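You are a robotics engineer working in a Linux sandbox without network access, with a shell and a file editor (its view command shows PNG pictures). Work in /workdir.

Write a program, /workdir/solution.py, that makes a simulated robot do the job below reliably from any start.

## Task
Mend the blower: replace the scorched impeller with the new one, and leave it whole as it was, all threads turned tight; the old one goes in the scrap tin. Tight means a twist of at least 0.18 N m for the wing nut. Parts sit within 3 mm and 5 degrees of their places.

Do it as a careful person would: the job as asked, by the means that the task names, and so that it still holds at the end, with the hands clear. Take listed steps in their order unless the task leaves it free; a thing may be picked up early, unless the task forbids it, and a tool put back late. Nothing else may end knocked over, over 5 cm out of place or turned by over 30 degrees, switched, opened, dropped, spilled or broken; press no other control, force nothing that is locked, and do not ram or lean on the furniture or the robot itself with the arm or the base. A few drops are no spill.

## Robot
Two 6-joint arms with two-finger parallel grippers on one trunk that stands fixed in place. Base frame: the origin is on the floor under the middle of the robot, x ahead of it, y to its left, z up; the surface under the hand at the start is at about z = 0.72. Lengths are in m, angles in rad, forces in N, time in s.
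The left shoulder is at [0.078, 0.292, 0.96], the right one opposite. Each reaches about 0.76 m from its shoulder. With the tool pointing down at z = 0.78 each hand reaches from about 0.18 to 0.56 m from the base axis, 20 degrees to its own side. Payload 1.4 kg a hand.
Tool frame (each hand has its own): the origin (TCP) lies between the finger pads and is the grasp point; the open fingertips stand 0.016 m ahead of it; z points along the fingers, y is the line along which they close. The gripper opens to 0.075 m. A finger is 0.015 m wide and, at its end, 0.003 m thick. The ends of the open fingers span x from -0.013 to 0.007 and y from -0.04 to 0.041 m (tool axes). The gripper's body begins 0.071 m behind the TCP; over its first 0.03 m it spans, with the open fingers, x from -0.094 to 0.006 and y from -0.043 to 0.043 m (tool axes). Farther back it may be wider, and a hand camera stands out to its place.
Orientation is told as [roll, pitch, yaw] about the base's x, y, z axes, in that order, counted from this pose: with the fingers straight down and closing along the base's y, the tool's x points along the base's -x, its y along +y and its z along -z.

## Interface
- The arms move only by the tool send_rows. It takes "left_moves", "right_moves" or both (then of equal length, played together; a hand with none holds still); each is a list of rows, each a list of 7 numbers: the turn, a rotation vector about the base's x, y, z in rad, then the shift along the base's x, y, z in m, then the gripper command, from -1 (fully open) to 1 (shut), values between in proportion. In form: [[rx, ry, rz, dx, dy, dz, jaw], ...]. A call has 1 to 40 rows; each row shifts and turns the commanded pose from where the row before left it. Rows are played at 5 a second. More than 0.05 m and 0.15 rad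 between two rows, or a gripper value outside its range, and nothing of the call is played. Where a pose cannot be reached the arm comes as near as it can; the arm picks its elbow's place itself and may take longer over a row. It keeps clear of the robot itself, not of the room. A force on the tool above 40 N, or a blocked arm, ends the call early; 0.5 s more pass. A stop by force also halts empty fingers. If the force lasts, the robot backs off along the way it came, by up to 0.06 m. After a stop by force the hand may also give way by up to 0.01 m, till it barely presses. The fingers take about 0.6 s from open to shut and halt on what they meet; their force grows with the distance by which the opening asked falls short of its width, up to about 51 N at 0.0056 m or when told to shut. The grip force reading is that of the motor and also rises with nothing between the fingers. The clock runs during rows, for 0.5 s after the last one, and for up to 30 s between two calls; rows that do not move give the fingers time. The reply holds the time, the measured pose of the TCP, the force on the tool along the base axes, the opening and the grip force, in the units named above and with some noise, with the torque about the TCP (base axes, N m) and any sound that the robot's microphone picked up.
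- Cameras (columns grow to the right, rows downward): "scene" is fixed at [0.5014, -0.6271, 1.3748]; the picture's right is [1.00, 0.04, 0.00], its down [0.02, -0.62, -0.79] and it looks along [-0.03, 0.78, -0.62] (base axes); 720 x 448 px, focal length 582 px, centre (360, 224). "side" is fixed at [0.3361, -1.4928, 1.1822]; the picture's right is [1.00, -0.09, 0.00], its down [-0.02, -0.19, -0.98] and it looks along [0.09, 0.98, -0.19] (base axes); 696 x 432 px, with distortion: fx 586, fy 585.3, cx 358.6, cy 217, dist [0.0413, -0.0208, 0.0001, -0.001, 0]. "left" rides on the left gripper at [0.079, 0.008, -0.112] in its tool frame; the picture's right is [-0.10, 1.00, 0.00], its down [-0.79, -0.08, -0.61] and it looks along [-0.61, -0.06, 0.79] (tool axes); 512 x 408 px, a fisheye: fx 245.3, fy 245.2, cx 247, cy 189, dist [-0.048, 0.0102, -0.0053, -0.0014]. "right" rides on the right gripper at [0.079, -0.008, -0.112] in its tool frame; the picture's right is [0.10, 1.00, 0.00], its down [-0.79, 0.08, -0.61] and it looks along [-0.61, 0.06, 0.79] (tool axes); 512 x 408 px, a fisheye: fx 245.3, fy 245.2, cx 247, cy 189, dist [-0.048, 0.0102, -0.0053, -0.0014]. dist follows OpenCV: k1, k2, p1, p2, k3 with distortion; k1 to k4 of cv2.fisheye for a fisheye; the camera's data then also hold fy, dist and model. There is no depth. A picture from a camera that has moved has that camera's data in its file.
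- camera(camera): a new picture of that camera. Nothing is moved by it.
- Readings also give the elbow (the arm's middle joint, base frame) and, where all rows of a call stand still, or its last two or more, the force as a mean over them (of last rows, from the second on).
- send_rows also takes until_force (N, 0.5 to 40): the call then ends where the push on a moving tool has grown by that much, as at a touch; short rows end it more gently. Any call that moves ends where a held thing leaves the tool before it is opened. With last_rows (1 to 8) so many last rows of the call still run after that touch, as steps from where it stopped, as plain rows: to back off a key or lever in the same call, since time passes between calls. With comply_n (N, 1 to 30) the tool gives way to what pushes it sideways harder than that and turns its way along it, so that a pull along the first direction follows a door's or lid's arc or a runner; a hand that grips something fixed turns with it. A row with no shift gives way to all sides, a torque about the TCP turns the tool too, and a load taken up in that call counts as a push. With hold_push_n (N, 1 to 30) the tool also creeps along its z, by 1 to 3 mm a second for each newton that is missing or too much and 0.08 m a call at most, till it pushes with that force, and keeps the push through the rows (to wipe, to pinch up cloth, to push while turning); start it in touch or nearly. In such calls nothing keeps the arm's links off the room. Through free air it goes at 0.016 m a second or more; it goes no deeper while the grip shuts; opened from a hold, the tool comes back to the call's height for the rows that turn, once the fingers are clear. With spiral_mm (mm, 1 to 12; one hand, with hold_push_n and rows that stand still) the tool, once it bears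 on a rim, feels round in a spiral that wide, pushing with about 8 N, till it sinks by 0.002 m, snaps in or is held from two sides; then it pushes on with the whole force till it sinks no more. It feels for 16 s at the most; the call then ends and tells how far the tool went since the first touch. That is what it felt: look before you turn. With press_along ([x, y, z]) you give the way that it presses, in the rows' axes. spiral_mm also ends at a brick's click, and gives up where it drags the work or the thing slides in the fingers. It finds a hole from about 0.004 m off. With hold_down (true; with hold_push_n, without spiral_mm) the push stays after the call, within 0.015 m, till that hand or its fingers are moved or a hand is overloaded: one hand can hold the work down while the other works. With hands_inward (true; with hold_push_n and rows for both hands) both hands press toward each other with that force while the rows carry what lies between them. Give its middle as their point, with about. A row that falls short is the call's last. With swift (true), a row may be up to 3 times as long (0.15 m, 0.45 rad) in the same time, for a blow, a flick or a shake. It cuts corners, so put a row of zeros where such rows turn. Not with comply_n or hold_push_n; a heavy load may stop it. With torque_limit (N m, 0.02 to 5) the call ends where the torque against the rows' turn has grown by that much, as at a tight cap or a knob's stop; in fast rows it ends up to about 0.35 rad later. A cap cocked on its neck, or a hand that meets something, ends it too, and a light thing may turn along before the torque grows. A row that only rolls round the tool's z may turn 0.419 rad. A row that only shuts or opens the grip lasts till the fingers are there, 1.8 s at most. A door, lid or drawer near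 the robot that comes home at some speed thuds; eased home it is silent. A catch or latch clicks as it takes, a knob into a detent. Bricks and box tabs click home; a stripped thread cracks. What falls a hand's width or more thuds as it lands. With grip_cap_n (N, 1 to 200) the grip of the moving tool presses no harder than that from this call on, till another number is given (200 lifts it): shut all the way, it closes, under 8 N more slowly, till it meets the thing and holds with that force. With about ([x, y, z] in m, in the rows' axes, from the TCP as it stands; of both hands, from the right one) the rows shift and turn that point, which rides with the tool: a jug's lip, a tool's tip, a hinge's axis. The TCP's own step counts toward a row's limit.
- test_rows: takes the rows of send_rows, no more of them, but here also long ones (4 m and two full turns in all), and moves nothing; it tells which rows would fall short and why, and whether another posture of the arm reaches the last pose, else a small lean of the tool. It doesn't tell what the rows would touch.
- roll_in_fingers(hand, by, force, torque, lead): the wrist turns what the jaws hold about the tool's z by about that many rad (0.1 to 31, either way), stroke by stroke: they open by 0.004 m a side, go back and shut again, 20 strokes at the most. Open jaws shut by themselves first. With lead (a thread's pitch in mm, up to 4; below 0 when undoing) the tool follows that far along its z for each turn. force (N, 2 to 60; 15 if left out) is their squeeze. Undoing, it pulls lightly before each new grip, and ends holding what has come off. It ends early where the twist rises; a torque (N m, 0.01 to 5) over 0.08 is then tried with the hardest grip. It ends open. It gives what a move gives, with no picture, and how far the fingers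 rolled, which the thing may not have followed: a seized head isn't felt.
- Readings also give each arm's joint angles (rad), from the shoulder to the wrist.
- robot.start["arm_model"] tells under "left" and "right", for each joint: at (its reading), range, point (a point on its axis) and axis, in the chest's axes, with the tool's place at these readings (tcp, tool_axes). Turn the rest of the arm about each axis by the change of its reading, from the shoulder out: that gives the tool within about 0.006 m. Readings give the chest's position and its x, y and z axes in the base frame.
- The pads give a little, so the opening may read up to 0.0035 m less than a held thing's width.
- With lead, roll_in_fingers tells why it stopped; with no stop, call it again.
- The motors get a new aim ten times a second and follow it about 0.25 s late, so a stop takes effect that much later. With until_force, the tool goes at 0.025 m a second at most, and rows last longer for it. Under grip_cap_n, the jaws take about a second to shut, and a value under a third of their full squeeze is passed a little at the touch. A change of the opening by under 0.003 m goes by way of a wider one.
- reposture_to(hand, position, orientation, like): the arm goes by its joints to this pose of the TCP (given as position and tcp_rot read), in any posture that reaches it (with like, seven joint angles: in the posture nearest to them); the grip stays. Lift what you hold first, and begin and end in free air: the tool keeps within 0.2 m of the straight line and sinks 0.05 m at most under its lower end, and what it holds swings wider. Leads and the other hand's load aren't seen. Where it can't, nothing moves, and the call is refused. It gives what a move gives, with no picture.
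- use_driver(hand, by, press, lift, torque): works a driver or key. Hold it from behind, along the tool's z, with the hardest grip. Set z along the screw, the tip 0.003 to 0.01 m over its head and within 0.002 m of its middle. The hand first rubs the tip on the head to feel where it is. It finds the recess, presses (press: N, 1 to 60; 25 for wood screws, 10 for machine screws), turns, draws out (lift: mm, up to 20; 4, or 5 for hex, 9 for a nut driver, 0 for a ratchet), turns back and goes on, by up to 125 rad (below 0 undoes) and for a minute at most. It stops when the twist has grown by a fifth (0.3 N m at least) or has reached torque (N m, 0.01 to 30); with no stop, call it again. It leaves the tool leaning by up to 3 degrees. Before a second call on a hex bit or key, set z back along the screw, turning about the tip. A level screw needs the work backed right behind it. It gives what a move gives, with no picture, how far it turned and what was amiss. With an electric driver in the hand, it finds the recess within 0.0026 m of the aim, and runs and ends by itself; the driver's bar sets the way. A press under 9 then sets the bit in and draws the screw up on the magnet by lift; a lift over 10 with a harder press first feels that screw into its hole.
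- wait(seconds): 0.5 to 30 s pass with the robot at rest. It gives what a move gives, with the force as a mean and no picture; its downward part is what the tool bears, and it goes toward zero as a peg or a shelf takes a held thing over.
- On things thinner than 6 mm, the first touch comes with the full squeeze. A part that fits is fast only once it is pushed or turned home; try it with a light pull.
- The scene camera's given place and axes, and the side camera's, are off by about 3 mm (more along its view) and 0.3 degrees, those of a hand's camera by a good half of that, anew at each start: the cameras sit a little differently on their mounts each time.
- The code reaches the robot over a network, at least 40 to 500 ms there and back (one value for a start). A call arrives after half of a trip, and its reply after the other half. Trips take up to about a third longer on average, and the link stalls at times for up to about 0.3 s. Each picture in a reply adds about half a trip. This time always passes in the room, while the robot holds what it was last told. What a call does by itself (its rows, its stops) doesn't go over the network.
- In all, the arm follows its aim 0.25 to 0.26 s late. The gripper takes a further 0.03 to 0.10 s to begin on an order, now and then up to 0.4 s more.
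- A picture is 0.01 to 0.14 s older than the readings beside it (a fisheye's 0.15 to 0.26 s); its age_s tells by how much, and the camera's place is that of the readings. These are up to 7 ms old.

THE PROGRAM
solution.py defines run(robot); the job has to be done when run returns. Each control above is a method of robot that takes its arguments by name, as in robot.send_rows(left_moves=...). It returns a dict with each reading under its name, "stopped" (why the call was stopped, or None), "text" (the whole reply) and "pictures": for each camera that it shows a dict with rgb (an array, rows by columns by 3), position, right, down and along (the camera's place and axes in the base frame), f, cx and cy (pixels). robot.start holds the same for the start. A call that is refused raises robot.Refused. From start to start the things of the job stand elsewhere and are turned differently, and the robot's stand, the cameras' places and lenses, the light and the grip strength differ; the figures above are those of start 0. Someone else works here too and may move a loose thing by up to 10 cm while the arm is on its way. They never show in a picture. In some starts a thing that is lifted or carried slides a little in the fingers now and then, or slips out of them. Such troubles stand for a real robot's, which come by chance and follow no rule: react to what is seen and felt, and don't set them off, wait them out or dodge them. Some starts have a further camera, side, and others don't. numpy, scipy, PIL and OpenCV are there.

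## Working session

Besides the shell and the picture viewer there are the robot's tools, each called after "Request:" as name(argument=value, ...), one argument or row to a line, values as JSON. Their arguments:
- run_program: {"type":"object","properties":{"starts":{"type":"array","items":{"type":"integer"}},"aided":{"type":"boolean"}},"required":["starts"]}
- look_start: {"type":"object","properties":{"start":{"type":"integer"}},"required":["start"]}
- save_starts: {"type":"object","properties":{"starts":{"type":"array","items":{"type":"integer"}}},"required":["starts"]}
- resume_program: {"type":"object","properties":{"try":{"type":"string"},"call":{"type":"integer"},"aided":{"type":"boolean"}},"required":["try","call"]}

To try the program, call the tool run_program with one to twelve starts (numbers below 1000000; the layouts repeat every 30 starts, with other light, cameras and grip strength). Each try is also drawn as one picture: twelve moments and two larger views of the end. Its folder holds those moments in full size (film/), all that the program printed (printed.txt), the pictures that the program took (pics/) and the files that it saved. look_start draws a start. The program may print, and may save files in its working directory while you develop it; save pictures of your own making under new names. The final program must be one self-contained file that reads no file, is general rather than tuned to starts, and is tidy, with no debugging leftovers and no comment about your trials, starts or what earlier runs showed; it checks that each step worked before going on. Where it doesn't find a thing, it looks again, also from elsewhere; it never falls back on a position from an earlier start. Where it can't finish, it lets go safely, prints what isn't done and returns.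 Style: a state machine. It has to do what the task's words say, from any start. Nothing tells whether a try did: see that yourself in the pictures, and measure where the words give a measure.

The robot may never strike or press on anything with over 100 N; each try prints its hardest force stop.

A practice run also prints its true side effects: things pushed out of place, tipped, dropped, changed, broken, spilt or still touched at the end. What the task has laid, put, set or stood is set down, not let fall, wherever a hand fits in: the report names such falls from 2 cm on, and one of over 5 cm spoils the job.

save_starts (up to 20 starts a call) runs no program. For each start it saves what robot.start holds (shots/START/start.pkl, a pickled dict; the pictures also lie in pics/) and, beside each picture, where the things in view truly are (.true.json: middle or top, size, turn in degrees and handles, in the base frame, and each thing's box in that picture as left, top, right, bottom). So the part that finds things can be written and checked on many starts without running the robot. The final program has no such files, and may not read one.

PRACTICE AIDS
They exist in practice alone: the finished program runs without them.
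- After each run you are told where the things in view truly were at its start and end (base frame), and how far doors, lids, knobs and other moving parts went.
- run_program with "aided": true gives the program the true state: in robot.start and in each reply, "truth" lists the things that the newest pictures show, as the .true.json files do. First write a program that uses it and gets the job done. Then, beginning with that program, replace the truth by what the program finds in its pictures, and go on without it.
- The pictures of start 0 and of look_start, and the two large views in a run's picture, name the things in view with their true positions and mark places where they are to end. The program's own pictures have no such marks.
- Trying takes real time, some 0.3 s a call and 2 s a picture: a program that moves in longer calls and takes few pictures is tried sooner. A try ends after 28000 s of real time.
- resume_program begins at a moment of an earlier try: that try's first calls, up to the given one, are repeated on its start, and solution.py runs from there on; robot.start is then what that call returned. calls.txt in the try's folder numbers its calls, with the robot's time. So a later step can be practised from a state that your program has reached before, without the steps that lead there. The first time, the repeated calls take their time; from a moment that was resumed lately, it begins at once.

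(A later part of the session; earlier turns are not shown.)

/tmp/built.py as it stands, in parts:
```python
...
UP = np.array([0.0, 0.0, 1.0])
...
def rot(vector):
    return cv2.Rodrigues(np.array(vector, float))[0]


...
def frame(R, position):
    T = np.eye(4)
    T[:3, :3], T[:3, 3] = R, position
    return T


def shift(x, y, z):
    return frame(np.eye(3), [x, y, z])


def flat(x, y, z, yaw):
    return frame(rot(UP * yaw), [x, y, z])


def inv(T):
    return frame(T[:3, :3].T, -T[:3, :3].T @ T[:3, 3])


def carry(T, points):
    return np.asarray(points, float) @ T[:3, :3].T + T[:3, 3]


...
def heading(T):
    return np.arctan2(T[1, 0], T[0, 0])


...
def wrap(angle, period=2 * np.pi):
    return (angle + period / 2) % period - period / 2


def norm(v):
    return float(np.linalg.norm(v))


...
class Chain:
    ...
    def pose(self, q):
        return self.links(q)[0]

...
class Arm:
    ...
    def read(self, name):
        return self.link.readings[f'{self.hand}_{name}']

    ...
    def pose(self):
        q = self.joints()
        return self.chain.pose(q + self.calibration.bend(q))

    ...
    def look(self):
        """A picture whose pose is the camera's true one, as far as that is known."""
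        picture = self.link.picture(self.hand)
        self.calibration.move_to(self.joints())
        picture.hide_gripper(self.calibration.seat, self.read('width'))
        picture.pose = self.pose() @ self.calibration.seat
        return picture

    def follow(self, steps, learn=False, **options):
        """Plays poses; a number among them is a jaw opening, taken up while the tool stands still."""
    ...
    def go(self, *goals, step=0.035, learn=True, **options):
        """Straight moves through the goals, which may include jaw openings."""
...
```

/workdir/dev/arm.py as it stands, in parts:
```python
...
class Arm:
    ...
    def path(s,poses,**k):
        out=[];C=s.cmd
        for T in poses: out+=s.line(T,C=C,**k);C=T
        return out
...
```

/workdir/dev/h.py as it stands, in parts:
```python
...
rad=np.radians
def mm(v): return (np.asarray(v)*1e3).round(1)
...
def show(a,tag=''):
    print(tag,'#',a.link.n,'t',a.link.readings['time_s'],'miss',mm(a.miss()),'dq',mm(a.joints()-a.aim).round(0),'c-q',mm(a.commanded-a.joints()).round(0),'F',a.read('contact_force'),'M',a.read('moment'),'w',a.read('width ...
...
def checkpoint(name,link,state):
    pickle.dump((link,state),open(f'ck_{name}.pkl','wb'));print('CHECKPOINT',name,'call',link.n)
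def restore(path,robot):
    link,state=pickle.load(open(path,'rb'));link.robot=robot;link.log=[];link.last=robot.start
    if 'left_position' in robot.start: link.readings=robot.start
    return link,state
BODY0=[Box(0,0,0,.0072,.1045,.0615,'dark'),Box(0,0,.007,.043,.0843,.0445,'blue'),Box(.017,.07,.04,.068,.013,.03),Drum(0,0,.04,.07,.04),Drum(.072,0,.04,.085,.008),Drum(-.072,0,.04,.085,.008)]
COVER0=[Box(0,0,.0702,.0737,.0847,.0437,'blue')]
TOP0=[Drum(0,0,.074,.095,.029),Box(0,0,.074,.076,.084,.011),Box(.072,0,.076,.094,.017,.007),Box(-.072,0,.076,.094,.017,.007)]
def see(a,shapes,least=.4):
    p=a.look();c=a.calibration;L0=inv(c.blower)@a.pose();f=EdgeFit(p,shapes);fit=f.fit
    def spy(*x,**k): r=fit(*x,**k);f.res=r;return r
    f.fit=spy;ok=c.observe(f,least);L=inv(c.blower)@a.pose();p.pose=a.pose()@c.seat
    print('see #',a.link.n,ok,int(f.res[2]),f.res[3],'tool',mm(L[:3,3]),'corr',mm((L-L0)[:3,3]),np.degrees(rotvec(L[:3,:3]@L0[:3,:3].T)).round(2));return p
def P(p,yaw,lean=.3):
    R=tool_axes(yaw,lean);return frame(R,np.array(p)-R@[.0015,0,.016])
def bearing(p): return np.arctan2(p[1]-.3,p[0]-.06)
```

View /tmp/a.png

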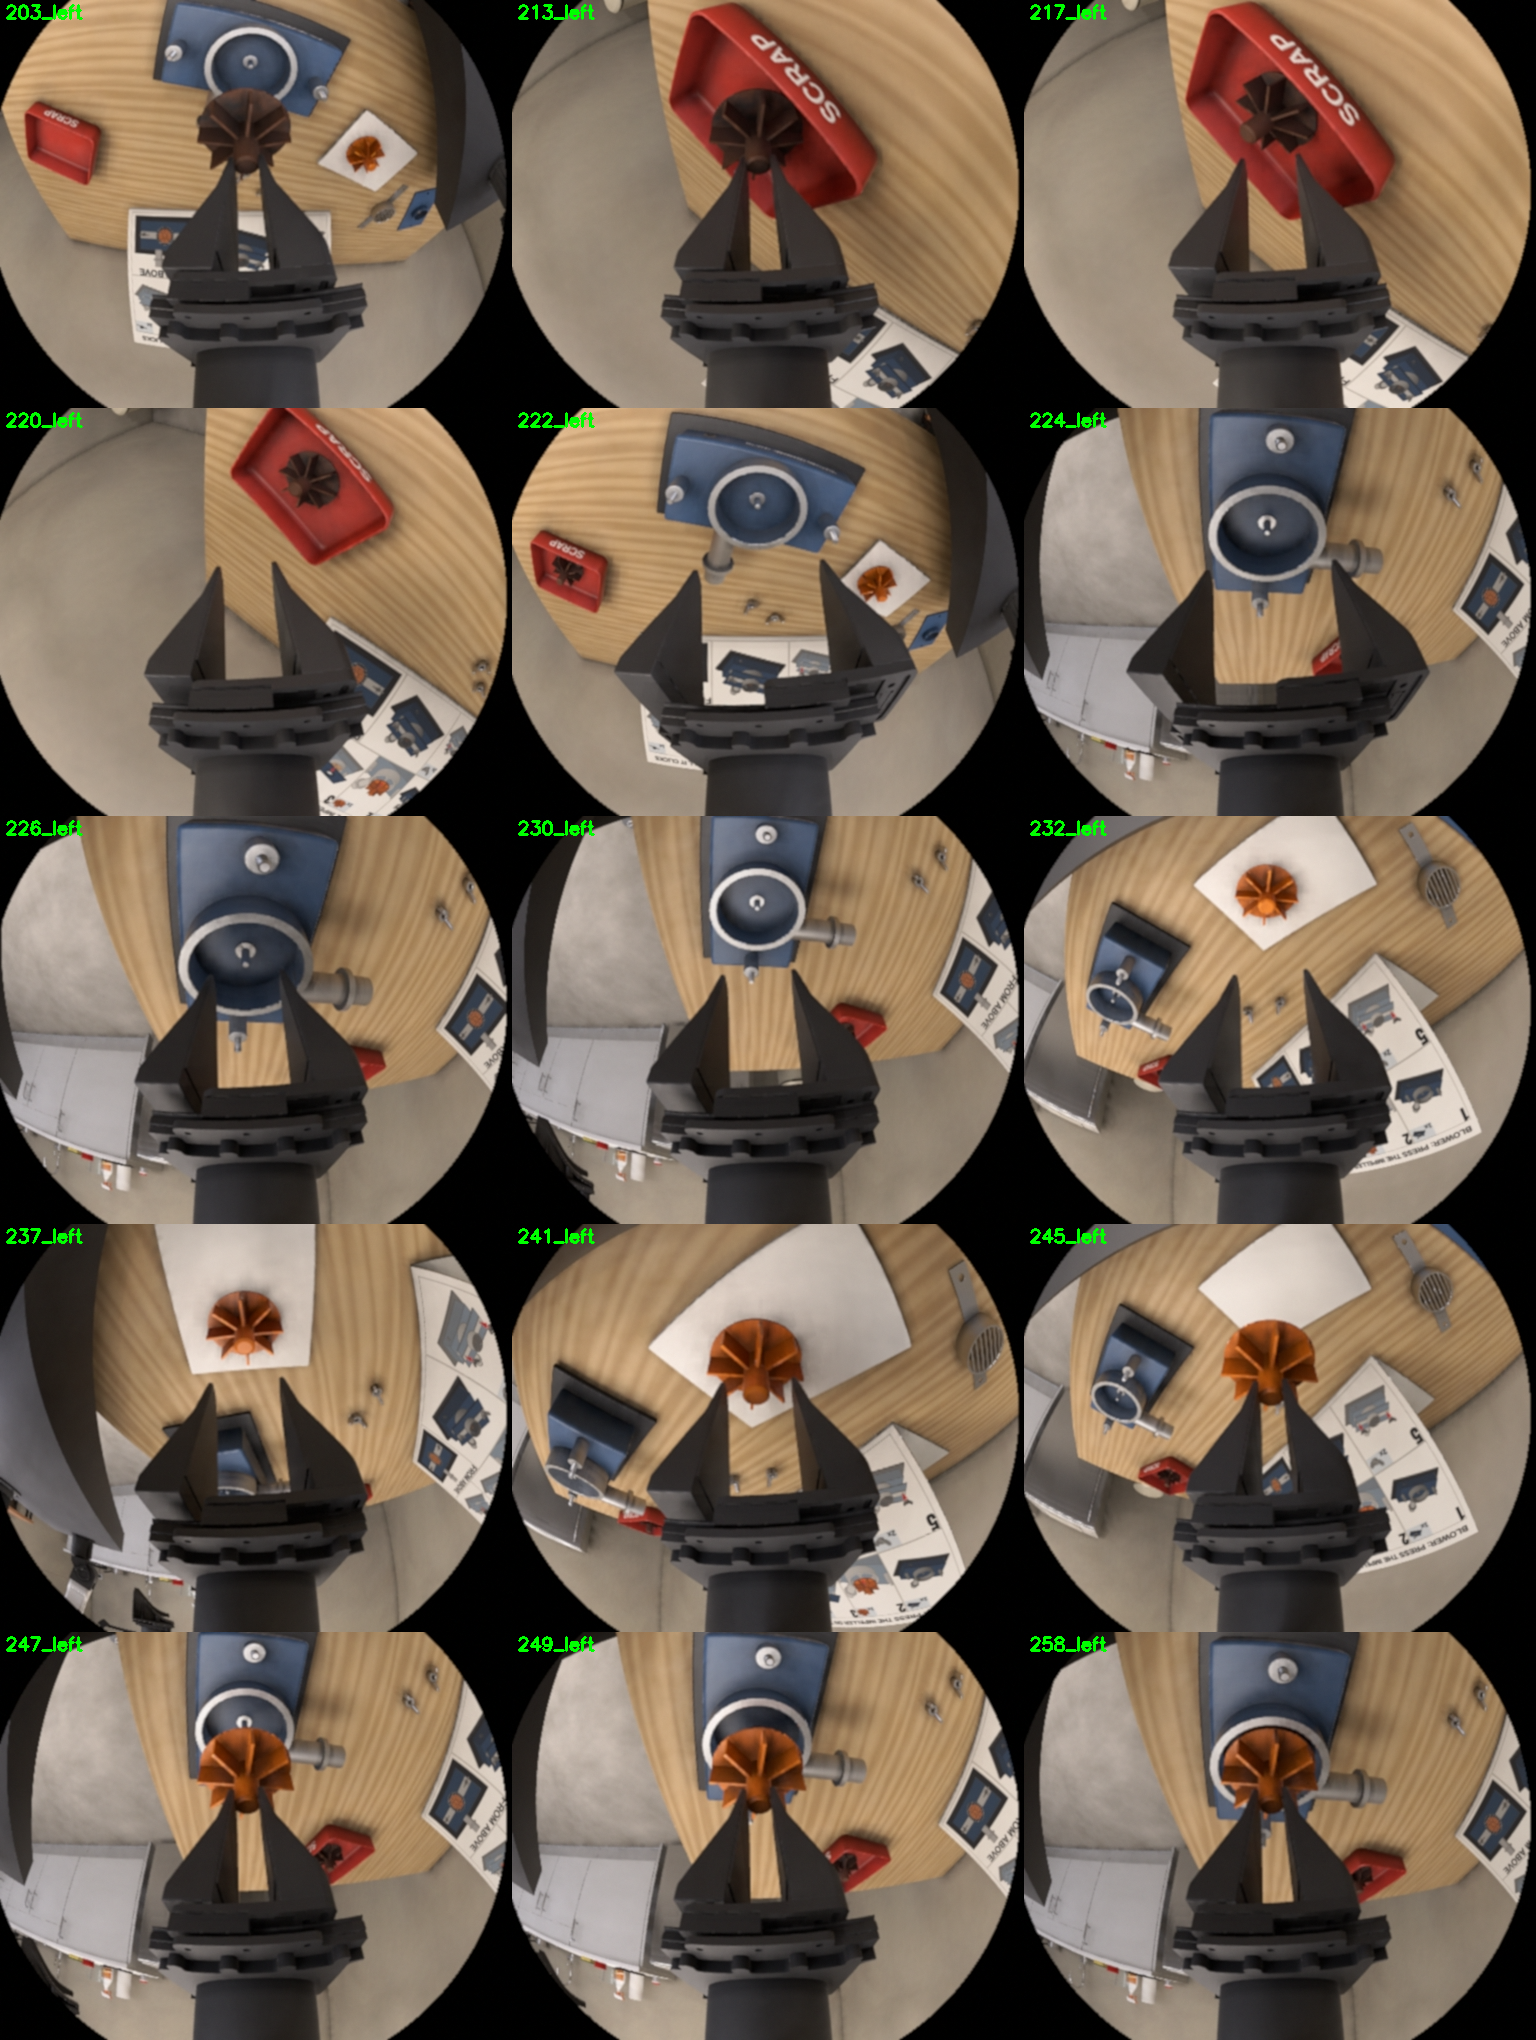

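```bash
cd /workdir; cat >> dev/h.py <<'E'
def tr(link,name):
    return [t for t in link.last.get('truth',[]) if t['name']==name and 'centre' in t]
def T_of(link,name,B):
    for t in tr(link,name): print('   T',name,mm(carry(inv(B),t['centre'])),t.get('yaw'),t.get('tilt'),t.get('foot_top_z'))
E
cat > solution.py <<'E'
import sys; sys.path.insert(0,'/workdir/dev')
from h import *
def run(robot):
    sys.stdout=open('out.txt','w',1)
    link,(a,r)=restore('/workdir/runs/013_start8/ck_new_on.pkl',robot);c=a.calibration
    def PB(p,yaw,lean=.3): return P(carry(c.blower,p),yaw,lean)
    def pic(): a.look();print('pic',link.n)
    try:
        by=heading(c.blower);y=by+np.pi/2;B0=flat(.339,.0573,.72,rad(-52))
        for name,z,z0,spot,yaw,S in(('blue fan cover',.0755,.070,[.166,.583,.72],-111,BODY0),('finger guard',.079,.074,[.268,.494,.72],-144,BODY0+COVER0)):
            g=rad(yaw+90);a.go(PB([0,0,.16],y-.6,.2),.075)
            a.go(P(np.add(spot,[0,0,.14]),g,.2));pic();a.go(P(np.add(spot,[0,0,.05]),g,.2));pic()
            a.go(P(np.add(spot,[0,0,z-z0]),g,.2),step=.012);show(a,'at');pic()
            a.follow([0.],grip_cap_n=40);show(a,'grip');pic();T_of(link,name,B0)
            a.go(P(np.add(spot,[0,0,.16]),g,.2));pic()
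            a.go(PB([0,0,.14],y,.2));see(a,S);T_of(link,name,B0)
            a.go(PB([0,0,z+.022],y,.2));see(a,S);T_of(link,name,B0)
            checkpoint(name[-5:]+'_over',link,(a,r))
            for off in([3,0],[0,3],[2,0],[0,-2],[1,0],[0,0]):
                t=tr(link,name)[0];d=(carry(B0,np.r_[off,0]/1e3)-t['centre'])*[1,1,0];e=wrap(rad(-52-t['yaw']),np.pi)
                H=a.pose();G=frame(rot(UP*e)@H[:3,:3],H[:3,3]+d);G[2,3]=PB([0,0,z+.022],y,.2)[2,3]
                print('== offset',off,mm(d),e)
                a.go(shift(0,0,-.006)@G,step=.004,learn=False);show(a,'near');pic();T_of(link,name,B0)
                a.go(shift(0,0,-.018)@G,step=.004,learn=False);show(a,'down');pic();T_of(link,name,B0)
                if off==[0,0]: break
                a.go(G,step=.01,learn=False);see(a,S);T_of(link,name,B0)
            a.go(shift(0,0,-.026)@G,step=.004,learn=False);show(a,'down');pic();T_of(link,name,B0)
            a.follow([a.pose(),.075]);a.go(PB([0,0,.12],y,.2));see(a,BODY0+COVER0);T_of(link,name,B0)
            checkpoint(name[-5:]+'_on',link,(a,r))
    finally: pickle.dump(link.log,open('log.pkl','wb'))
E
```

```text
(no output)
```

Request:
resume_program(
  try="013_start8",
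  call=236,
  aided=true,
)

```text
start 8: the program ran to its end; ended at 598 s after 108 calls; force stops 0; side effects: none; picture: runs/014_start8/film.png
truly, at the start (base frame, m): blower body middle [0.354, 0.069, 0.762], turned -52.0 degrees; blue fan cover middle [0.339, 0.057, 0.799], turned -52.0 degrees; finger guard middle [0.339, 0.057, 0.804], turned -52.0 degrees; impeller middle [0.27, 0.284, 0.747], turned 74.0 degrees; wing nut middle [0.294, 0.114, 0.805], turned -52.0 degrees; wing nut middle [0.383, 0.001, 0.805], turned -52.0 degrees; scorched impeller middle [0.339, 0.057, 0.787], turned -52.0 degrees; scrap tin top [0.657, -0.036, 0.724], turned -68.0 degrees; spares board middle [0.258, 0.308, 0.724], turned -62.0 degrees; leaflet middle [0.602, 0.366, 0.853], turned -37.0 degrees; scrap tin middle [0.657, -0.036, 0.737], turned -68.0 degrees
truly, at the end (base frame, m): blower body middle [0.354, 0.069, 0.762], turned -52.0 degrees; blue fan cover middle [0.339, 0.057, 0.799], turned -52.0 degrees; finger guard middle [0.339, 0.056, 0.804], turned -52.0 degrees; impeller middle [0.339, 0.057, 0.787], turned 37.0 degrees; wing nut middle [0.462, 0.219, 0.729], turned 10.0 degrees; wing nut middle [0.45, 0.272, 0.729], turned -25.0 degrees; scorched impeller middle [0.657, -0.04, 0.743], turned 47.0 degrees; scrap tin top [0.658, -0.037, 0.724], turned -68.0 degrees; spares board middle [0.258, 0.308, 0.724], turned -62.0 degrees; scrap tin middle [0.658, -0.037, 0.737], turned -68.0 degrees; leaflet middle [0.602, 0.366, 0.853], turned -37.0 degrees; sauce cup middle [0.573, -0.191, 0.632], turned -45.0 degrees; mustard cup middle [0.633, -0.131, 0.632], turned -45.0 degrees; sauce board middle [0.633, -0.131, 0.614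], turned -45.0 degrees; rub tin middle [0.693, -0.071, 0.629], turned -45.0 degrees
```

```bash
cd /workdir; sed -E 's/dq \[[^]]*\] c-q \[[^]]*\]//' runs/014_start8/out.txt | grep -v ^pic | cut -c1-200; ls runs/014_start8/pics | grep png | tr '\n' ' '
```

```text
at # 242 t 487.1 miss [-1.1 -0.   1. ]  F [-1.1, -0.4, 2.3] M [0.01, -0.02, 0.0] w 0.075 g 0.2
grip # 244 t 489.0 miss [-1.2  0.2  0.9]  F [-0.8, -0.7, 3.4] M [0.27, -0.14, -0.01] w 0.0515 g 34.5
   T blue fan cover [-520.9  188.7    9. ] -111.0 0 [0.72, 0.738]
see # 249 True 107 204 tool [ -2.3  -2.3 152.5] corr [-0.2  0.2  0.1] [0.01 0.04 0.12]
   T blue fan cover [ -3.1   3.7 138. ] -54.0 1 [0.848, 0.868]
see # 251 True 96 184 tool [ -0.9  -1.4 111.4] corr [ 0.2 -0.4 -0.2] [-0.09 -0.05 -0.09]
   T blue fan cover [-1.1  4.6 97. ] -54.0 0 [0.807, 0.826]
CHECKPOINT cover_over call 251
== offset [3, 0] [-1.2 -6.1 -0. ] 0.03490658503988664
near # 252 t 500.1 miss [ 2.1 -0.6  0.8]  F [0.2, 1.4, -0.1] M [-0.01, 0.03, -0.02] w 0.0513 g 33.0
   T blue fan cover [ 4.3  1.7 94. ] -52.0 0 [0.804, 0.824]
down # 254 t 502.3 miss [ 2.6 -1.5 11.4]  F [2.7, -0.3, 9.8] M [0.19, 0.09, 0.05] w 0.0513 g 33.0
   T blue fan cover [ 5.7  1.9 93. ] -52.0 0 [0.804, 0.822]
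see # 257 True 89 167 tool [  0.8  -6.1 110.8] corr [-0.2  0.7 -0.5] [0.14 0.06 0.07]
   T blue fan cover [ 0.2 -0.2 96. ] -52.0 1 [0.805, 0.827]
== offset [0, 3] [ 2.4  2.1 -0. ] 0.0
near # 258 t 505.9 miss [-0.8  0.1 -1.1]  F [-1.2, 0.8, 0.0] M [-0.04, 0.02, 0.04] w 0.0513 g 32.8
   T blue fan cover [-0.6  0.4 92. ] -52.0 2 [0.801, 0.824]
down # 260 t 508.1 miss [-0.4  0.2  8.2]  F [0.6, -1.1, 5.2] M [0.31, 0.23, 0.05] w 0.0513 g 33.3
   T blue fan cover [ 0.1  1.2 91. ] -52.0 2 [0.798, 0.823]
see # 263 True 93 167 tool [  0.6  -4.7 110.7] corr [ 0.2 -0.4 -0.5] [-0.1  -0.01 -0.02]
   T blue fan cover [ 0.1  1.2 97. ] -52.0 3 [0.803, 0.83]
== offset [2, 0] [ 0.2 -2.3 -0. ] 0.0
near # 264 t 511.6 miss [0.5 0.1 1.4]  F [-1.9, 3.4, -0.6] M [-0.06, -0.02, -0.02] w 0.0513 g 33.0
   T blue fan cover [ 1.5  1.4 95. ] -52.0 3 [0.802, 0.829]
down # 266 t 513.8 miss [-0.5  0.3  1. ]  F [0.5, 0.1, 2.3] M [-0.14, -0.16, 0.05] w 0.0513 g 33.2
   T blue fan cover [ 1.  -0.8 83. ] -52.0 3 [0.789, 0.816]
see # 269 True 86 166 tool [  2.7  -5.7 111.3] corr [ 0.1  0.3 -0.2] [ 0.02 -0.01  0.07]
   T blue fan cover [ 1.6 -0.  97. ] -52.0 3 [0.803, 0.831]
== offset [0, -2] [-2.6  0.1 -0. ] 0.0
near # 270 t 517.6 miss [ 1.5 -0.   1.9]  F [1.9, -2.0, -2.6] M [-0.01, 0.04, -0.03] w 0.0513 g 33.5
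   T blue fan cover [ 1.  -0.8 95. ] -52.0 2 [0.802, 0.828]
down # 272 t 519.7 miss [0.4 1.1 0.7]  F [-1.2, 1.3, 1.0] M [-0.12, -0.1, 0.01] w 0.0513 g 33.0
   T blue fan cover [-0.4 -1.  83. ] -52.0 3 [0.79, 0.816]
see # 275 True 90 166 tool [  0.6  -6.5 110.8] corr [-0.   0.5 -0.2] [0.07 0.   0.09]
   T blue fan cover [-0.4 -1.  97. ] -52.0 3 [0.803, 0.831]
== offset [1, 0] [ 1.6 -0.5 -0. ] 0.0
near # 276 t 523.7 miss [ 0.8 -0.5  1.7]  F [-3.5, 3.0, 0.7] M [-0.08, -0.08, 0.02] w 0.0513 g 33.6
   T blue fan cover [ 1.6 -0.  96. ] -52.0 3 [0.802, 0.829]
down # 278 t 525.8 miss [0.3 0.2 1.1]  F [-0.1, -0.6, 3.2] M [-0.16, -0.22, 0.03] w 0.0513 g 33.2
   T blue fan cover [ 1.  -0.8 83. ] -52.0 3 [0.789, 0.817]
see # 281 True 89 166 tool [  1.   -5.9 110.9] corr [ 0.3 -0.4 -0.3] [-0.13 -0.06  0.03]
   T blue fan cover [ 0.2 -0.2 97. ] -52.0 3 [0.803, 0.831]
== offset [0, 0] [ 0.   0.3 -0. ] 0.0
near # 282 t 529.6 miss [ 0.7 -1.2  0. ]  F [-0.3, -0.4, 1.0] M [0.02, 0.02, -0.01] w 0.0513 g 32.8
   T blue fan cover [ 0.2 -0.2 94. ] -52.0 3 [0.8, 0.828]
down # 284 t 532.0 miss [ 1.3 -0.9  1.7]  F [-0.7, -0.1, 2.8] M [-0.16, -0.23, 0.05] w 0.0513 g 32.8
   T blue fan cover [ 1.6 -0.  84. ] -52.0 3 [0.789, 0.818]
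down # 286 t 533.9 miss [ 1.  -1.2  7.3]  F [0.1, 0.0, 5.1] M [-0.29, -0.25, 0.08] w 0.0513 g 33.5
   T blue fan cover [ 0.9  0.6 82. ] -52.0 2 [0.79, 0.814]
see # 290 True 154 207 tool [  1.4  -3.9 138.8] corr [-0.4 -0.9  1.1] [-0.21  0.02 -0.08]
   T blue fan cover [ 0.2 -0.2 79. ] -52.0 0 [0.79, 0.808]
CHECKPOINT cover_on call 290
at # 296 t 548.2 miss [-0.6  0.   0.1]  F [1.2, 1.1, 1.9] M [0.0, 0.0, -0.04] w 0.0752 g 0.0
grip # 298 t 549.9 miss [-0.8 -0.2 -0. ]  F [0.1, -0.6, 2.4] M [-0.11, -0.03, -0.04] w 0.0579 g 34.3
   T finger guard [-387.8  212.9   11. ] -144.0 0 [0.72, 0.741]
see # 303 True 139 214 tool [ -1.1  -0.9 156.2] corr [-0.4  0.4  0.9] [ 0.01 -0.    0.16]
   T finger guard [ -0.9   3.2 147. ] -52.0 0 [0.856, 0.878]
see # 305 True 119 200 tool [ -0.4  -1.8 115.5] corr [0.  0.2 0.1] [ 0.04 -0.02  0.  ]
   T finger guard [ -0.1   2.6 106. ] -52.0 1 [0.815, 0.838]
CHECKPOINT guard_over call 305
== offset [3, 0] [-0.2 -4.1 -0. ] 0.0
near # 306 t 560.2 miss [ 1.2  0.3 -0.6]  F [-1.6, 2.2, -1.7] M [-0.01, 0.04, -0.01] w 0.0579 g 34.4
   T finger guard [  2.9   1.6 101. ] -52.0 0 [0.81, 0.833]
down # 308 t 562.4 miss [-1.2  1.1 -0.2]  F [-0.4, 0.6, 0.3] M [0.04, 0.05, -0.04] w 0.0579 g 34.6
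   T finger guard [ 1.6 -0.  90. ] -52.0 1 [0.798, 0.822]
see # 311 True 122 200 tool [  2.6  -4.2 116.1] corr [-0.4  0.4 -0.1] [0.09 0.06 0.05]
   T finger guard [  3.    0.2 107. ] -52.0 1 [0.815, 0.839]
== offset [0, 3] [ 0.4  4.1 -0. ] 0.0
near # 312 t 566.4 miss [0.1 0.5 1. ]  F [1.6, -2.2, -1.3] M [0.05, 0.02, 0.04] w 0.0579 g 34.7
   T finger guard [ -0.7   1.8 103. ] -53.0 1 [0.811, 0.835]
down # 314 t 568.6 miss [-0.  -0.6  3.5]  F [-1.3, -0.1, 3.2] M [0.24, 0.1, 0.01] w 0.0579 g 34.5
   T finger guard [ 0.9  0.6 94. ] -53.0 1 [0.802, 0.825]
see # 317 True 129 201 tool [  1.   -3.  118.5] corr [ 0.7 -1.1  0.1] [-0.2  -0.13 -0.14]
   T finger guard [  0.9   0.6 109. ] -53.0 1 [0.817, 0.841]
== offset [2, 0] [ 0.2 -1.3 -0. ] 0.01745329251994332
near # 318 t 572.5 miss [-0.3  0.4 -1.1]  F [0.1, 0.4, 0.4] M [0.03, 0.04, -0.01] w 0.0579 g 34.7
   T finger guard [  1.5   1.4 101. ] -52.0 1 [0.809, 0.833]
down # 320 t 574.6 miss [-1.5  0.3 -0.3]  F [0.5, -0.6, 0.1] M [0.05, 0.06, -0.06] w 0.0579 g 34.4
   T finger guard [ 0.2 -0.2 90. ] -52.0 1 [0.798, 0.822]
see # 323 True 124 200 tool [  2.4  -3.4 115.9] corr [-0.  -0.2  0.1] [-0.04  0.02  0.02]
   T finger guard [  2.3   0.8 107. ] -52.0 1 [0.814, 0.839]
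== offset [0, -2] [-3.6  0.1 -0. ] 0.0
near # 324 t 578.5 miss [-0.2  0.3 -0.6]  F [1.4, -0.8, -0.8] M [-0.02, 0.03, -0.05] w 0.0579 g 34.2
   T finger guard [ -0.4  -1.  101. ] -52.0 1 [0.809, 0.833]
down # 326 t 580.6 miss [0.4 0.1 0. ]  F [0.5, -0.2, 0.6] M [0.03, 0.02, -0.01] w 0.0579 g 34.9
   T finger guard [ 0.2 -0.2 90. ] -52.0 1 [0.798, 0.823]
see # 329 True 122 200 tool [  0.2  -5.  116.5] corr [-0.1  0.8  0.2] [0.15 0.04 0.05]
   T finger guard [ -0.4  -1.  107. ] -52.0 2 [0.814, 0.84]
== offset [1, 0] [ 1.6 -0.5 -0. ] 0.0
near # 330 t 584.4 miss [-1.1  0.7 -1.1]  F [-0.6, 0.7, -0.7] M [0.03, 0.03, 0.02] w 0.0579 g 34.1
   T finger guard [  0.4  -1.6 101. ] -52.0 2 [0.808, 0.834]
down # 332 t 586.5 miss [-0.9  0.   0.3]  F [1.0, 0.3, 0.0] M [0.05, 0.03, -0.01] w 0.0579 g 34.9
   T finger guard [ 1.  -0.8 90. ] -52.0 2 [0.797, 0.823]
see # 335 True 118 199 tool [  1.7  -4.4 116.5] corr [ 0.3 -0.2  0. ] [-0.06 -0.05 -0.02]
   T finger guard [  1.6  -0.  107. ] -52.0 2 [0.814, 0.841]
== offset [0, 0] [-1.   1.3 -0. ] 0.0
near # 336 t 590.4 miss [ 0.5 -0.9  1. ]  F [-0.2, 0.7, 1.4] M [0.0, 0.01, 0.04] w 0.0579 g 34.2
   T finger guard [  0.2  -0.2 103. ] -52.0 2 [0.81, 0.836]
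down # 338 t 592.5 miss [ 1.5 -0.5  5.2]  F [-0.5, 0.4, 3.1] M [-0.07, -0.11, 0.06] w 0.0579 g 34.3
   T finger guard [ 1.6 -0.  95. ] -52.0 2 [0.802, 0.828]
down # 340 t 594.7 miss [ 0.8 -1.   4.2]  F [0.1, -1.6, 2.9] M [-0.24, -0.29, 0.01] w 0.0579 g 34.0
   T finger guard [ 0.9  0.6 87. ] -52.0 2 [0.794, 0.82]
see # 344 True 144 207 tool [  2.9  -2.1 139.8] corr [-0.  -0.7  0.4] [-0.19 -0.02  0.  ]
   T finger guard [ 1.  -0.8 84. ] -52.0 0 [0.794, 0.815]
CHECKPOINT guard_on call 344
275_left.png 278_left.png 280_left.png 282_left.png 284_left.png 286_left.png 289_left.png 291_left.png 293_left.png 295_left.png 297_left.png 299_left.png 301_left.png 303_left.png 305_left.png 307_left.png 309_left.png 311_left.png 313_left.png 315_left.png 318_left.png 320_left.png 322_left.png 324_left.png 326_left.png 328_left.png 331_left.png 334_left.png 336_left.png 338_left.png 340_left.png 343_left.png 345_left.png 347_left.png 349_left.png 351_left.png 353_left.png 355_left.png 357_left.png 359_left.png 361_left.png 363_left.png 365_left.png 367_left.png 369_left.png 372_left.png 374_left.png 376_left.png 378_left.png 380_left.png 382_left.png 384_left.png 387_left.png 
```

```bash
cd /workdir; cat > solution.py <<'E'
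import sys; sys.path.insert(0,'/workdir/dev')
from h import *
def run(robot):
    sys.stdout=open('out.txt','w',1)
    link,(a,r)=restore('/workdir/runs/014_start8/ck_guard_on.pkl',robot);c=a.calibration
    def PB(p,yaw,lean=.3): return P(carry(c.blower,p),yaw,lean)
    def pic(): a.look();print('pic',link.n)
    ALL=BODY0+COVER0+TOP0
    def near(p): return min(tr(link,'wing nut'),key=lambda t:norm(np.array(t['centre'])-p))
    def TN(p):
        t=near(p);print('   T nut',mm(carry(inv(B0),t['centre'])),t['yaw'],t['tilt'],t['foot_top_z'],'body',tr(link,'blower body')[0]['yaw']);return t
    try:
        by=heading(c.blower);B0=flat(.339,.0573,.72,rad(-52))
        for sx,spot,yaw in((-.072,[.45,.272,.72],-25),(.072,[.462,.219,.72],10)):
            g=rad(yaw);S=carry(B0,[sx,0,.085])
            a.go(P(np.add(spot,[0,0,.14]),g),.04);see(a,ALL);a.go(P(np.add(spot,[0,0,.04]),g));see(a,ALL)
            a.go(P(np.add(spot,[0,0,.003]),g),step=.012);show(a,'at');pic()
            a.go(P(np.add(spot,[0,0,-.002]),g),learn=False);show(a,'at');pic()
            a.follow([0.],grip_cap_n=30);show(a,'grip');pic();TN(spot)
            a.go(P(np.add(spot,[0,0,.14]),g));pic()
            f=bearing(S);y0,y1=f+np.pi/2+.05,f-np.pi/2-.05
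            a.go(PB([sx,0,.12],y0));see(a,ALL);TN(S)
            a.go(PB([sx,0,.092],y0),step=.012);see(a,ALL);TN(S)
            checkpoint(f'nut{sx>0}_over',link,(a,r))
            for off in([3,0],[0,3],[2,0],[0,-2],[0,0]) if sx<0 else([0,0],):
                t=near(S);d=(carry(B0,np.r_[sx*1e3+off[0],off[1],0]/1e3)-t['centre'])*[1,1,0]
                G=shift(*d)@a.pose();G[2,3]=PB([sx,0,.092],y0)[2,3]
                print('== offset',off,mm(d))
                a.go(shift(0,0,-.006)@G,step=.004,learn=False);show(a,'near');pic();TN(S)
                a.go(shift(0,0,-.014)@G,step=.004,learn=False);show(a,'down');pic();TN(S);print(mm(carry(inv(c.blower)@a.pose(),[.0015,0,.016])))
                if off==[0,0]: break
                a.go(G,step=.01,learn=False);see(a,ALL);TN(S)
            checkpoint(f'nut{sx>0}_down',link,(a,r))
            def arc(u,v,z):
                n=max(1,int(abs(v-u)/.33+.5));s=np.cumsum([.5]+[1]*(n-1)+[.5,.15]);return [PB([sx,0,z],u+(v-u)*x) for x in s/s[-1]]
            z=.080
            a.follow(arc(y0,y1,z),swift=True);show(a,'first');pic();TN(S);p0=a.pose()[2,3]
            a.follow([PB([sx,0,z+.005],y1),PB([sx,0,z+.01],y1),PB([sx,0,z+.01],y1)]);print('rise',mm(a.pose()[2,3]-p0));pic();TN(S)
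            z=.0825
            for k in range(10):
                a.follow([PB([sx,0,z],y1)]*2+[.046]+arc(y1,y0,z)+[0.],swift=True,grip_cap_n=20);show(a,'regrip')
                z-=.0005;a.follow(arc(y0,y1,z),swift=True);show(a,'stroke');see(a,ALL);TN(S)
            checkpoint(f'nut{sx>0}_near',link,(a,r))
            for k in range(3):
                a.follow([PB([sx,0,z],y1)]*2+[.046]+arc(y1,y0,z)+[0.],swift=True,grip_cap_n=45);show(a,'regrip');z-=.0005
                y=y0;hard=False
                while y>y1:
                    y-=.15 if not hard else .04;a.follow([PB([sx,0,z],y)]);m=a.read('moment')[2];show(a,f'y {np.degrees(y):.1f}');
                    if abs(m)>.09: hard=True;pic();TN(S)
                    if abs(m)>(.35 if sx<0 else 1.2) or (hard and tr(link,'blower body')[0]['yaw']!=-52):break
                else: continue
                break
            a.follow([a.pose(),.046]);a.go(PB([sx,0,.13],y));see(a,ALL);TN(S)
    finally: pickle.dump(link.log,open('log.pkl','wb'))
E
```

```text
(no output)
```

Request:
resume_program(
  try="014_start8",
  call=344,
  aided=true,
)

```text
start 8: the program ran to its end; ended at 1110 s after 447 calls; force stops 0; side effects: none; picture: runs/015_start8/film.png
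truly, at the start (base frame, m): blower body middle [0.354, 0.069, 0.762], turned -52.0 degrees; blue fan cover middle [0.339, 0.057, 0.799], turned -52.0 degrees; finger guard middle [0.339, 0.057, 0.804], turned -52.0 degrees; impeller middle [0.27, 0.284, 0.747], turned 74.0 degrees; wing nut middle [0.294, 0.114, 0.805], turned -52.0 degrees; wing nut middle [0.383, 0.001, 0.805], turned -52.0 degrees; scorched impeller middle [0.339, 0.057, 0.787], turned -52.0 degrees; scrap tin top [0.657, -0.036, 0.724], turned -68.0 degrees; spares board middle [0.258, 0.308, 0.724], turned -62.0 degrees; leaflet middle [0.602, 0.366, 0.853], turned -37.0 degrees; scrap tin middle [0.657, -0.036, 0.737], turned -68.0 degrees
truly, at the end (base frame, m): blower body middle [0.354, 0.069, 0.762], turned -52.0 degrees; blue fan cover middle [0.339, 0.057, 0.799], turned -52.0 degrees; finger guard middle [0.339, 0.056, 0.804], turned -52.0 degrees; impeller middle [0.339, 0.057, 0.787], turned 37.0 degrees; wing nut middle [0.384, 0.0, 0.805], turned -46.0 degrees; wing nut middle [0.295, 0.113, 0.805], turned 22.0 degrees; scorched impeller middle [0.657, -0.04, 0.743], turned 47.0 degrees; scrap tin top [0.658, -0.037, 0.724], turned -68.0 degrees; scrap tin middle [0.658, -0.037, 0.737], turned -68.0 degrees; sauce cup middle [0.573, -0.191, 0.632], turned -45.0 degrees; spares board middle [0.258, 0.308, 0.724], turned -62.0 degrees; mustard cup middle [0.633, -0.131, 0.632], turned -45.0 degrees; sauce board middle [0.633, -0.131, 0.614], turned -45.0 degrees; rub tin middle [0.693, -0.071, 0.629], turned -45.0 degrees; leaflet middle [0.602, 0.366, 0.853], turned -37.0 degrees
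```

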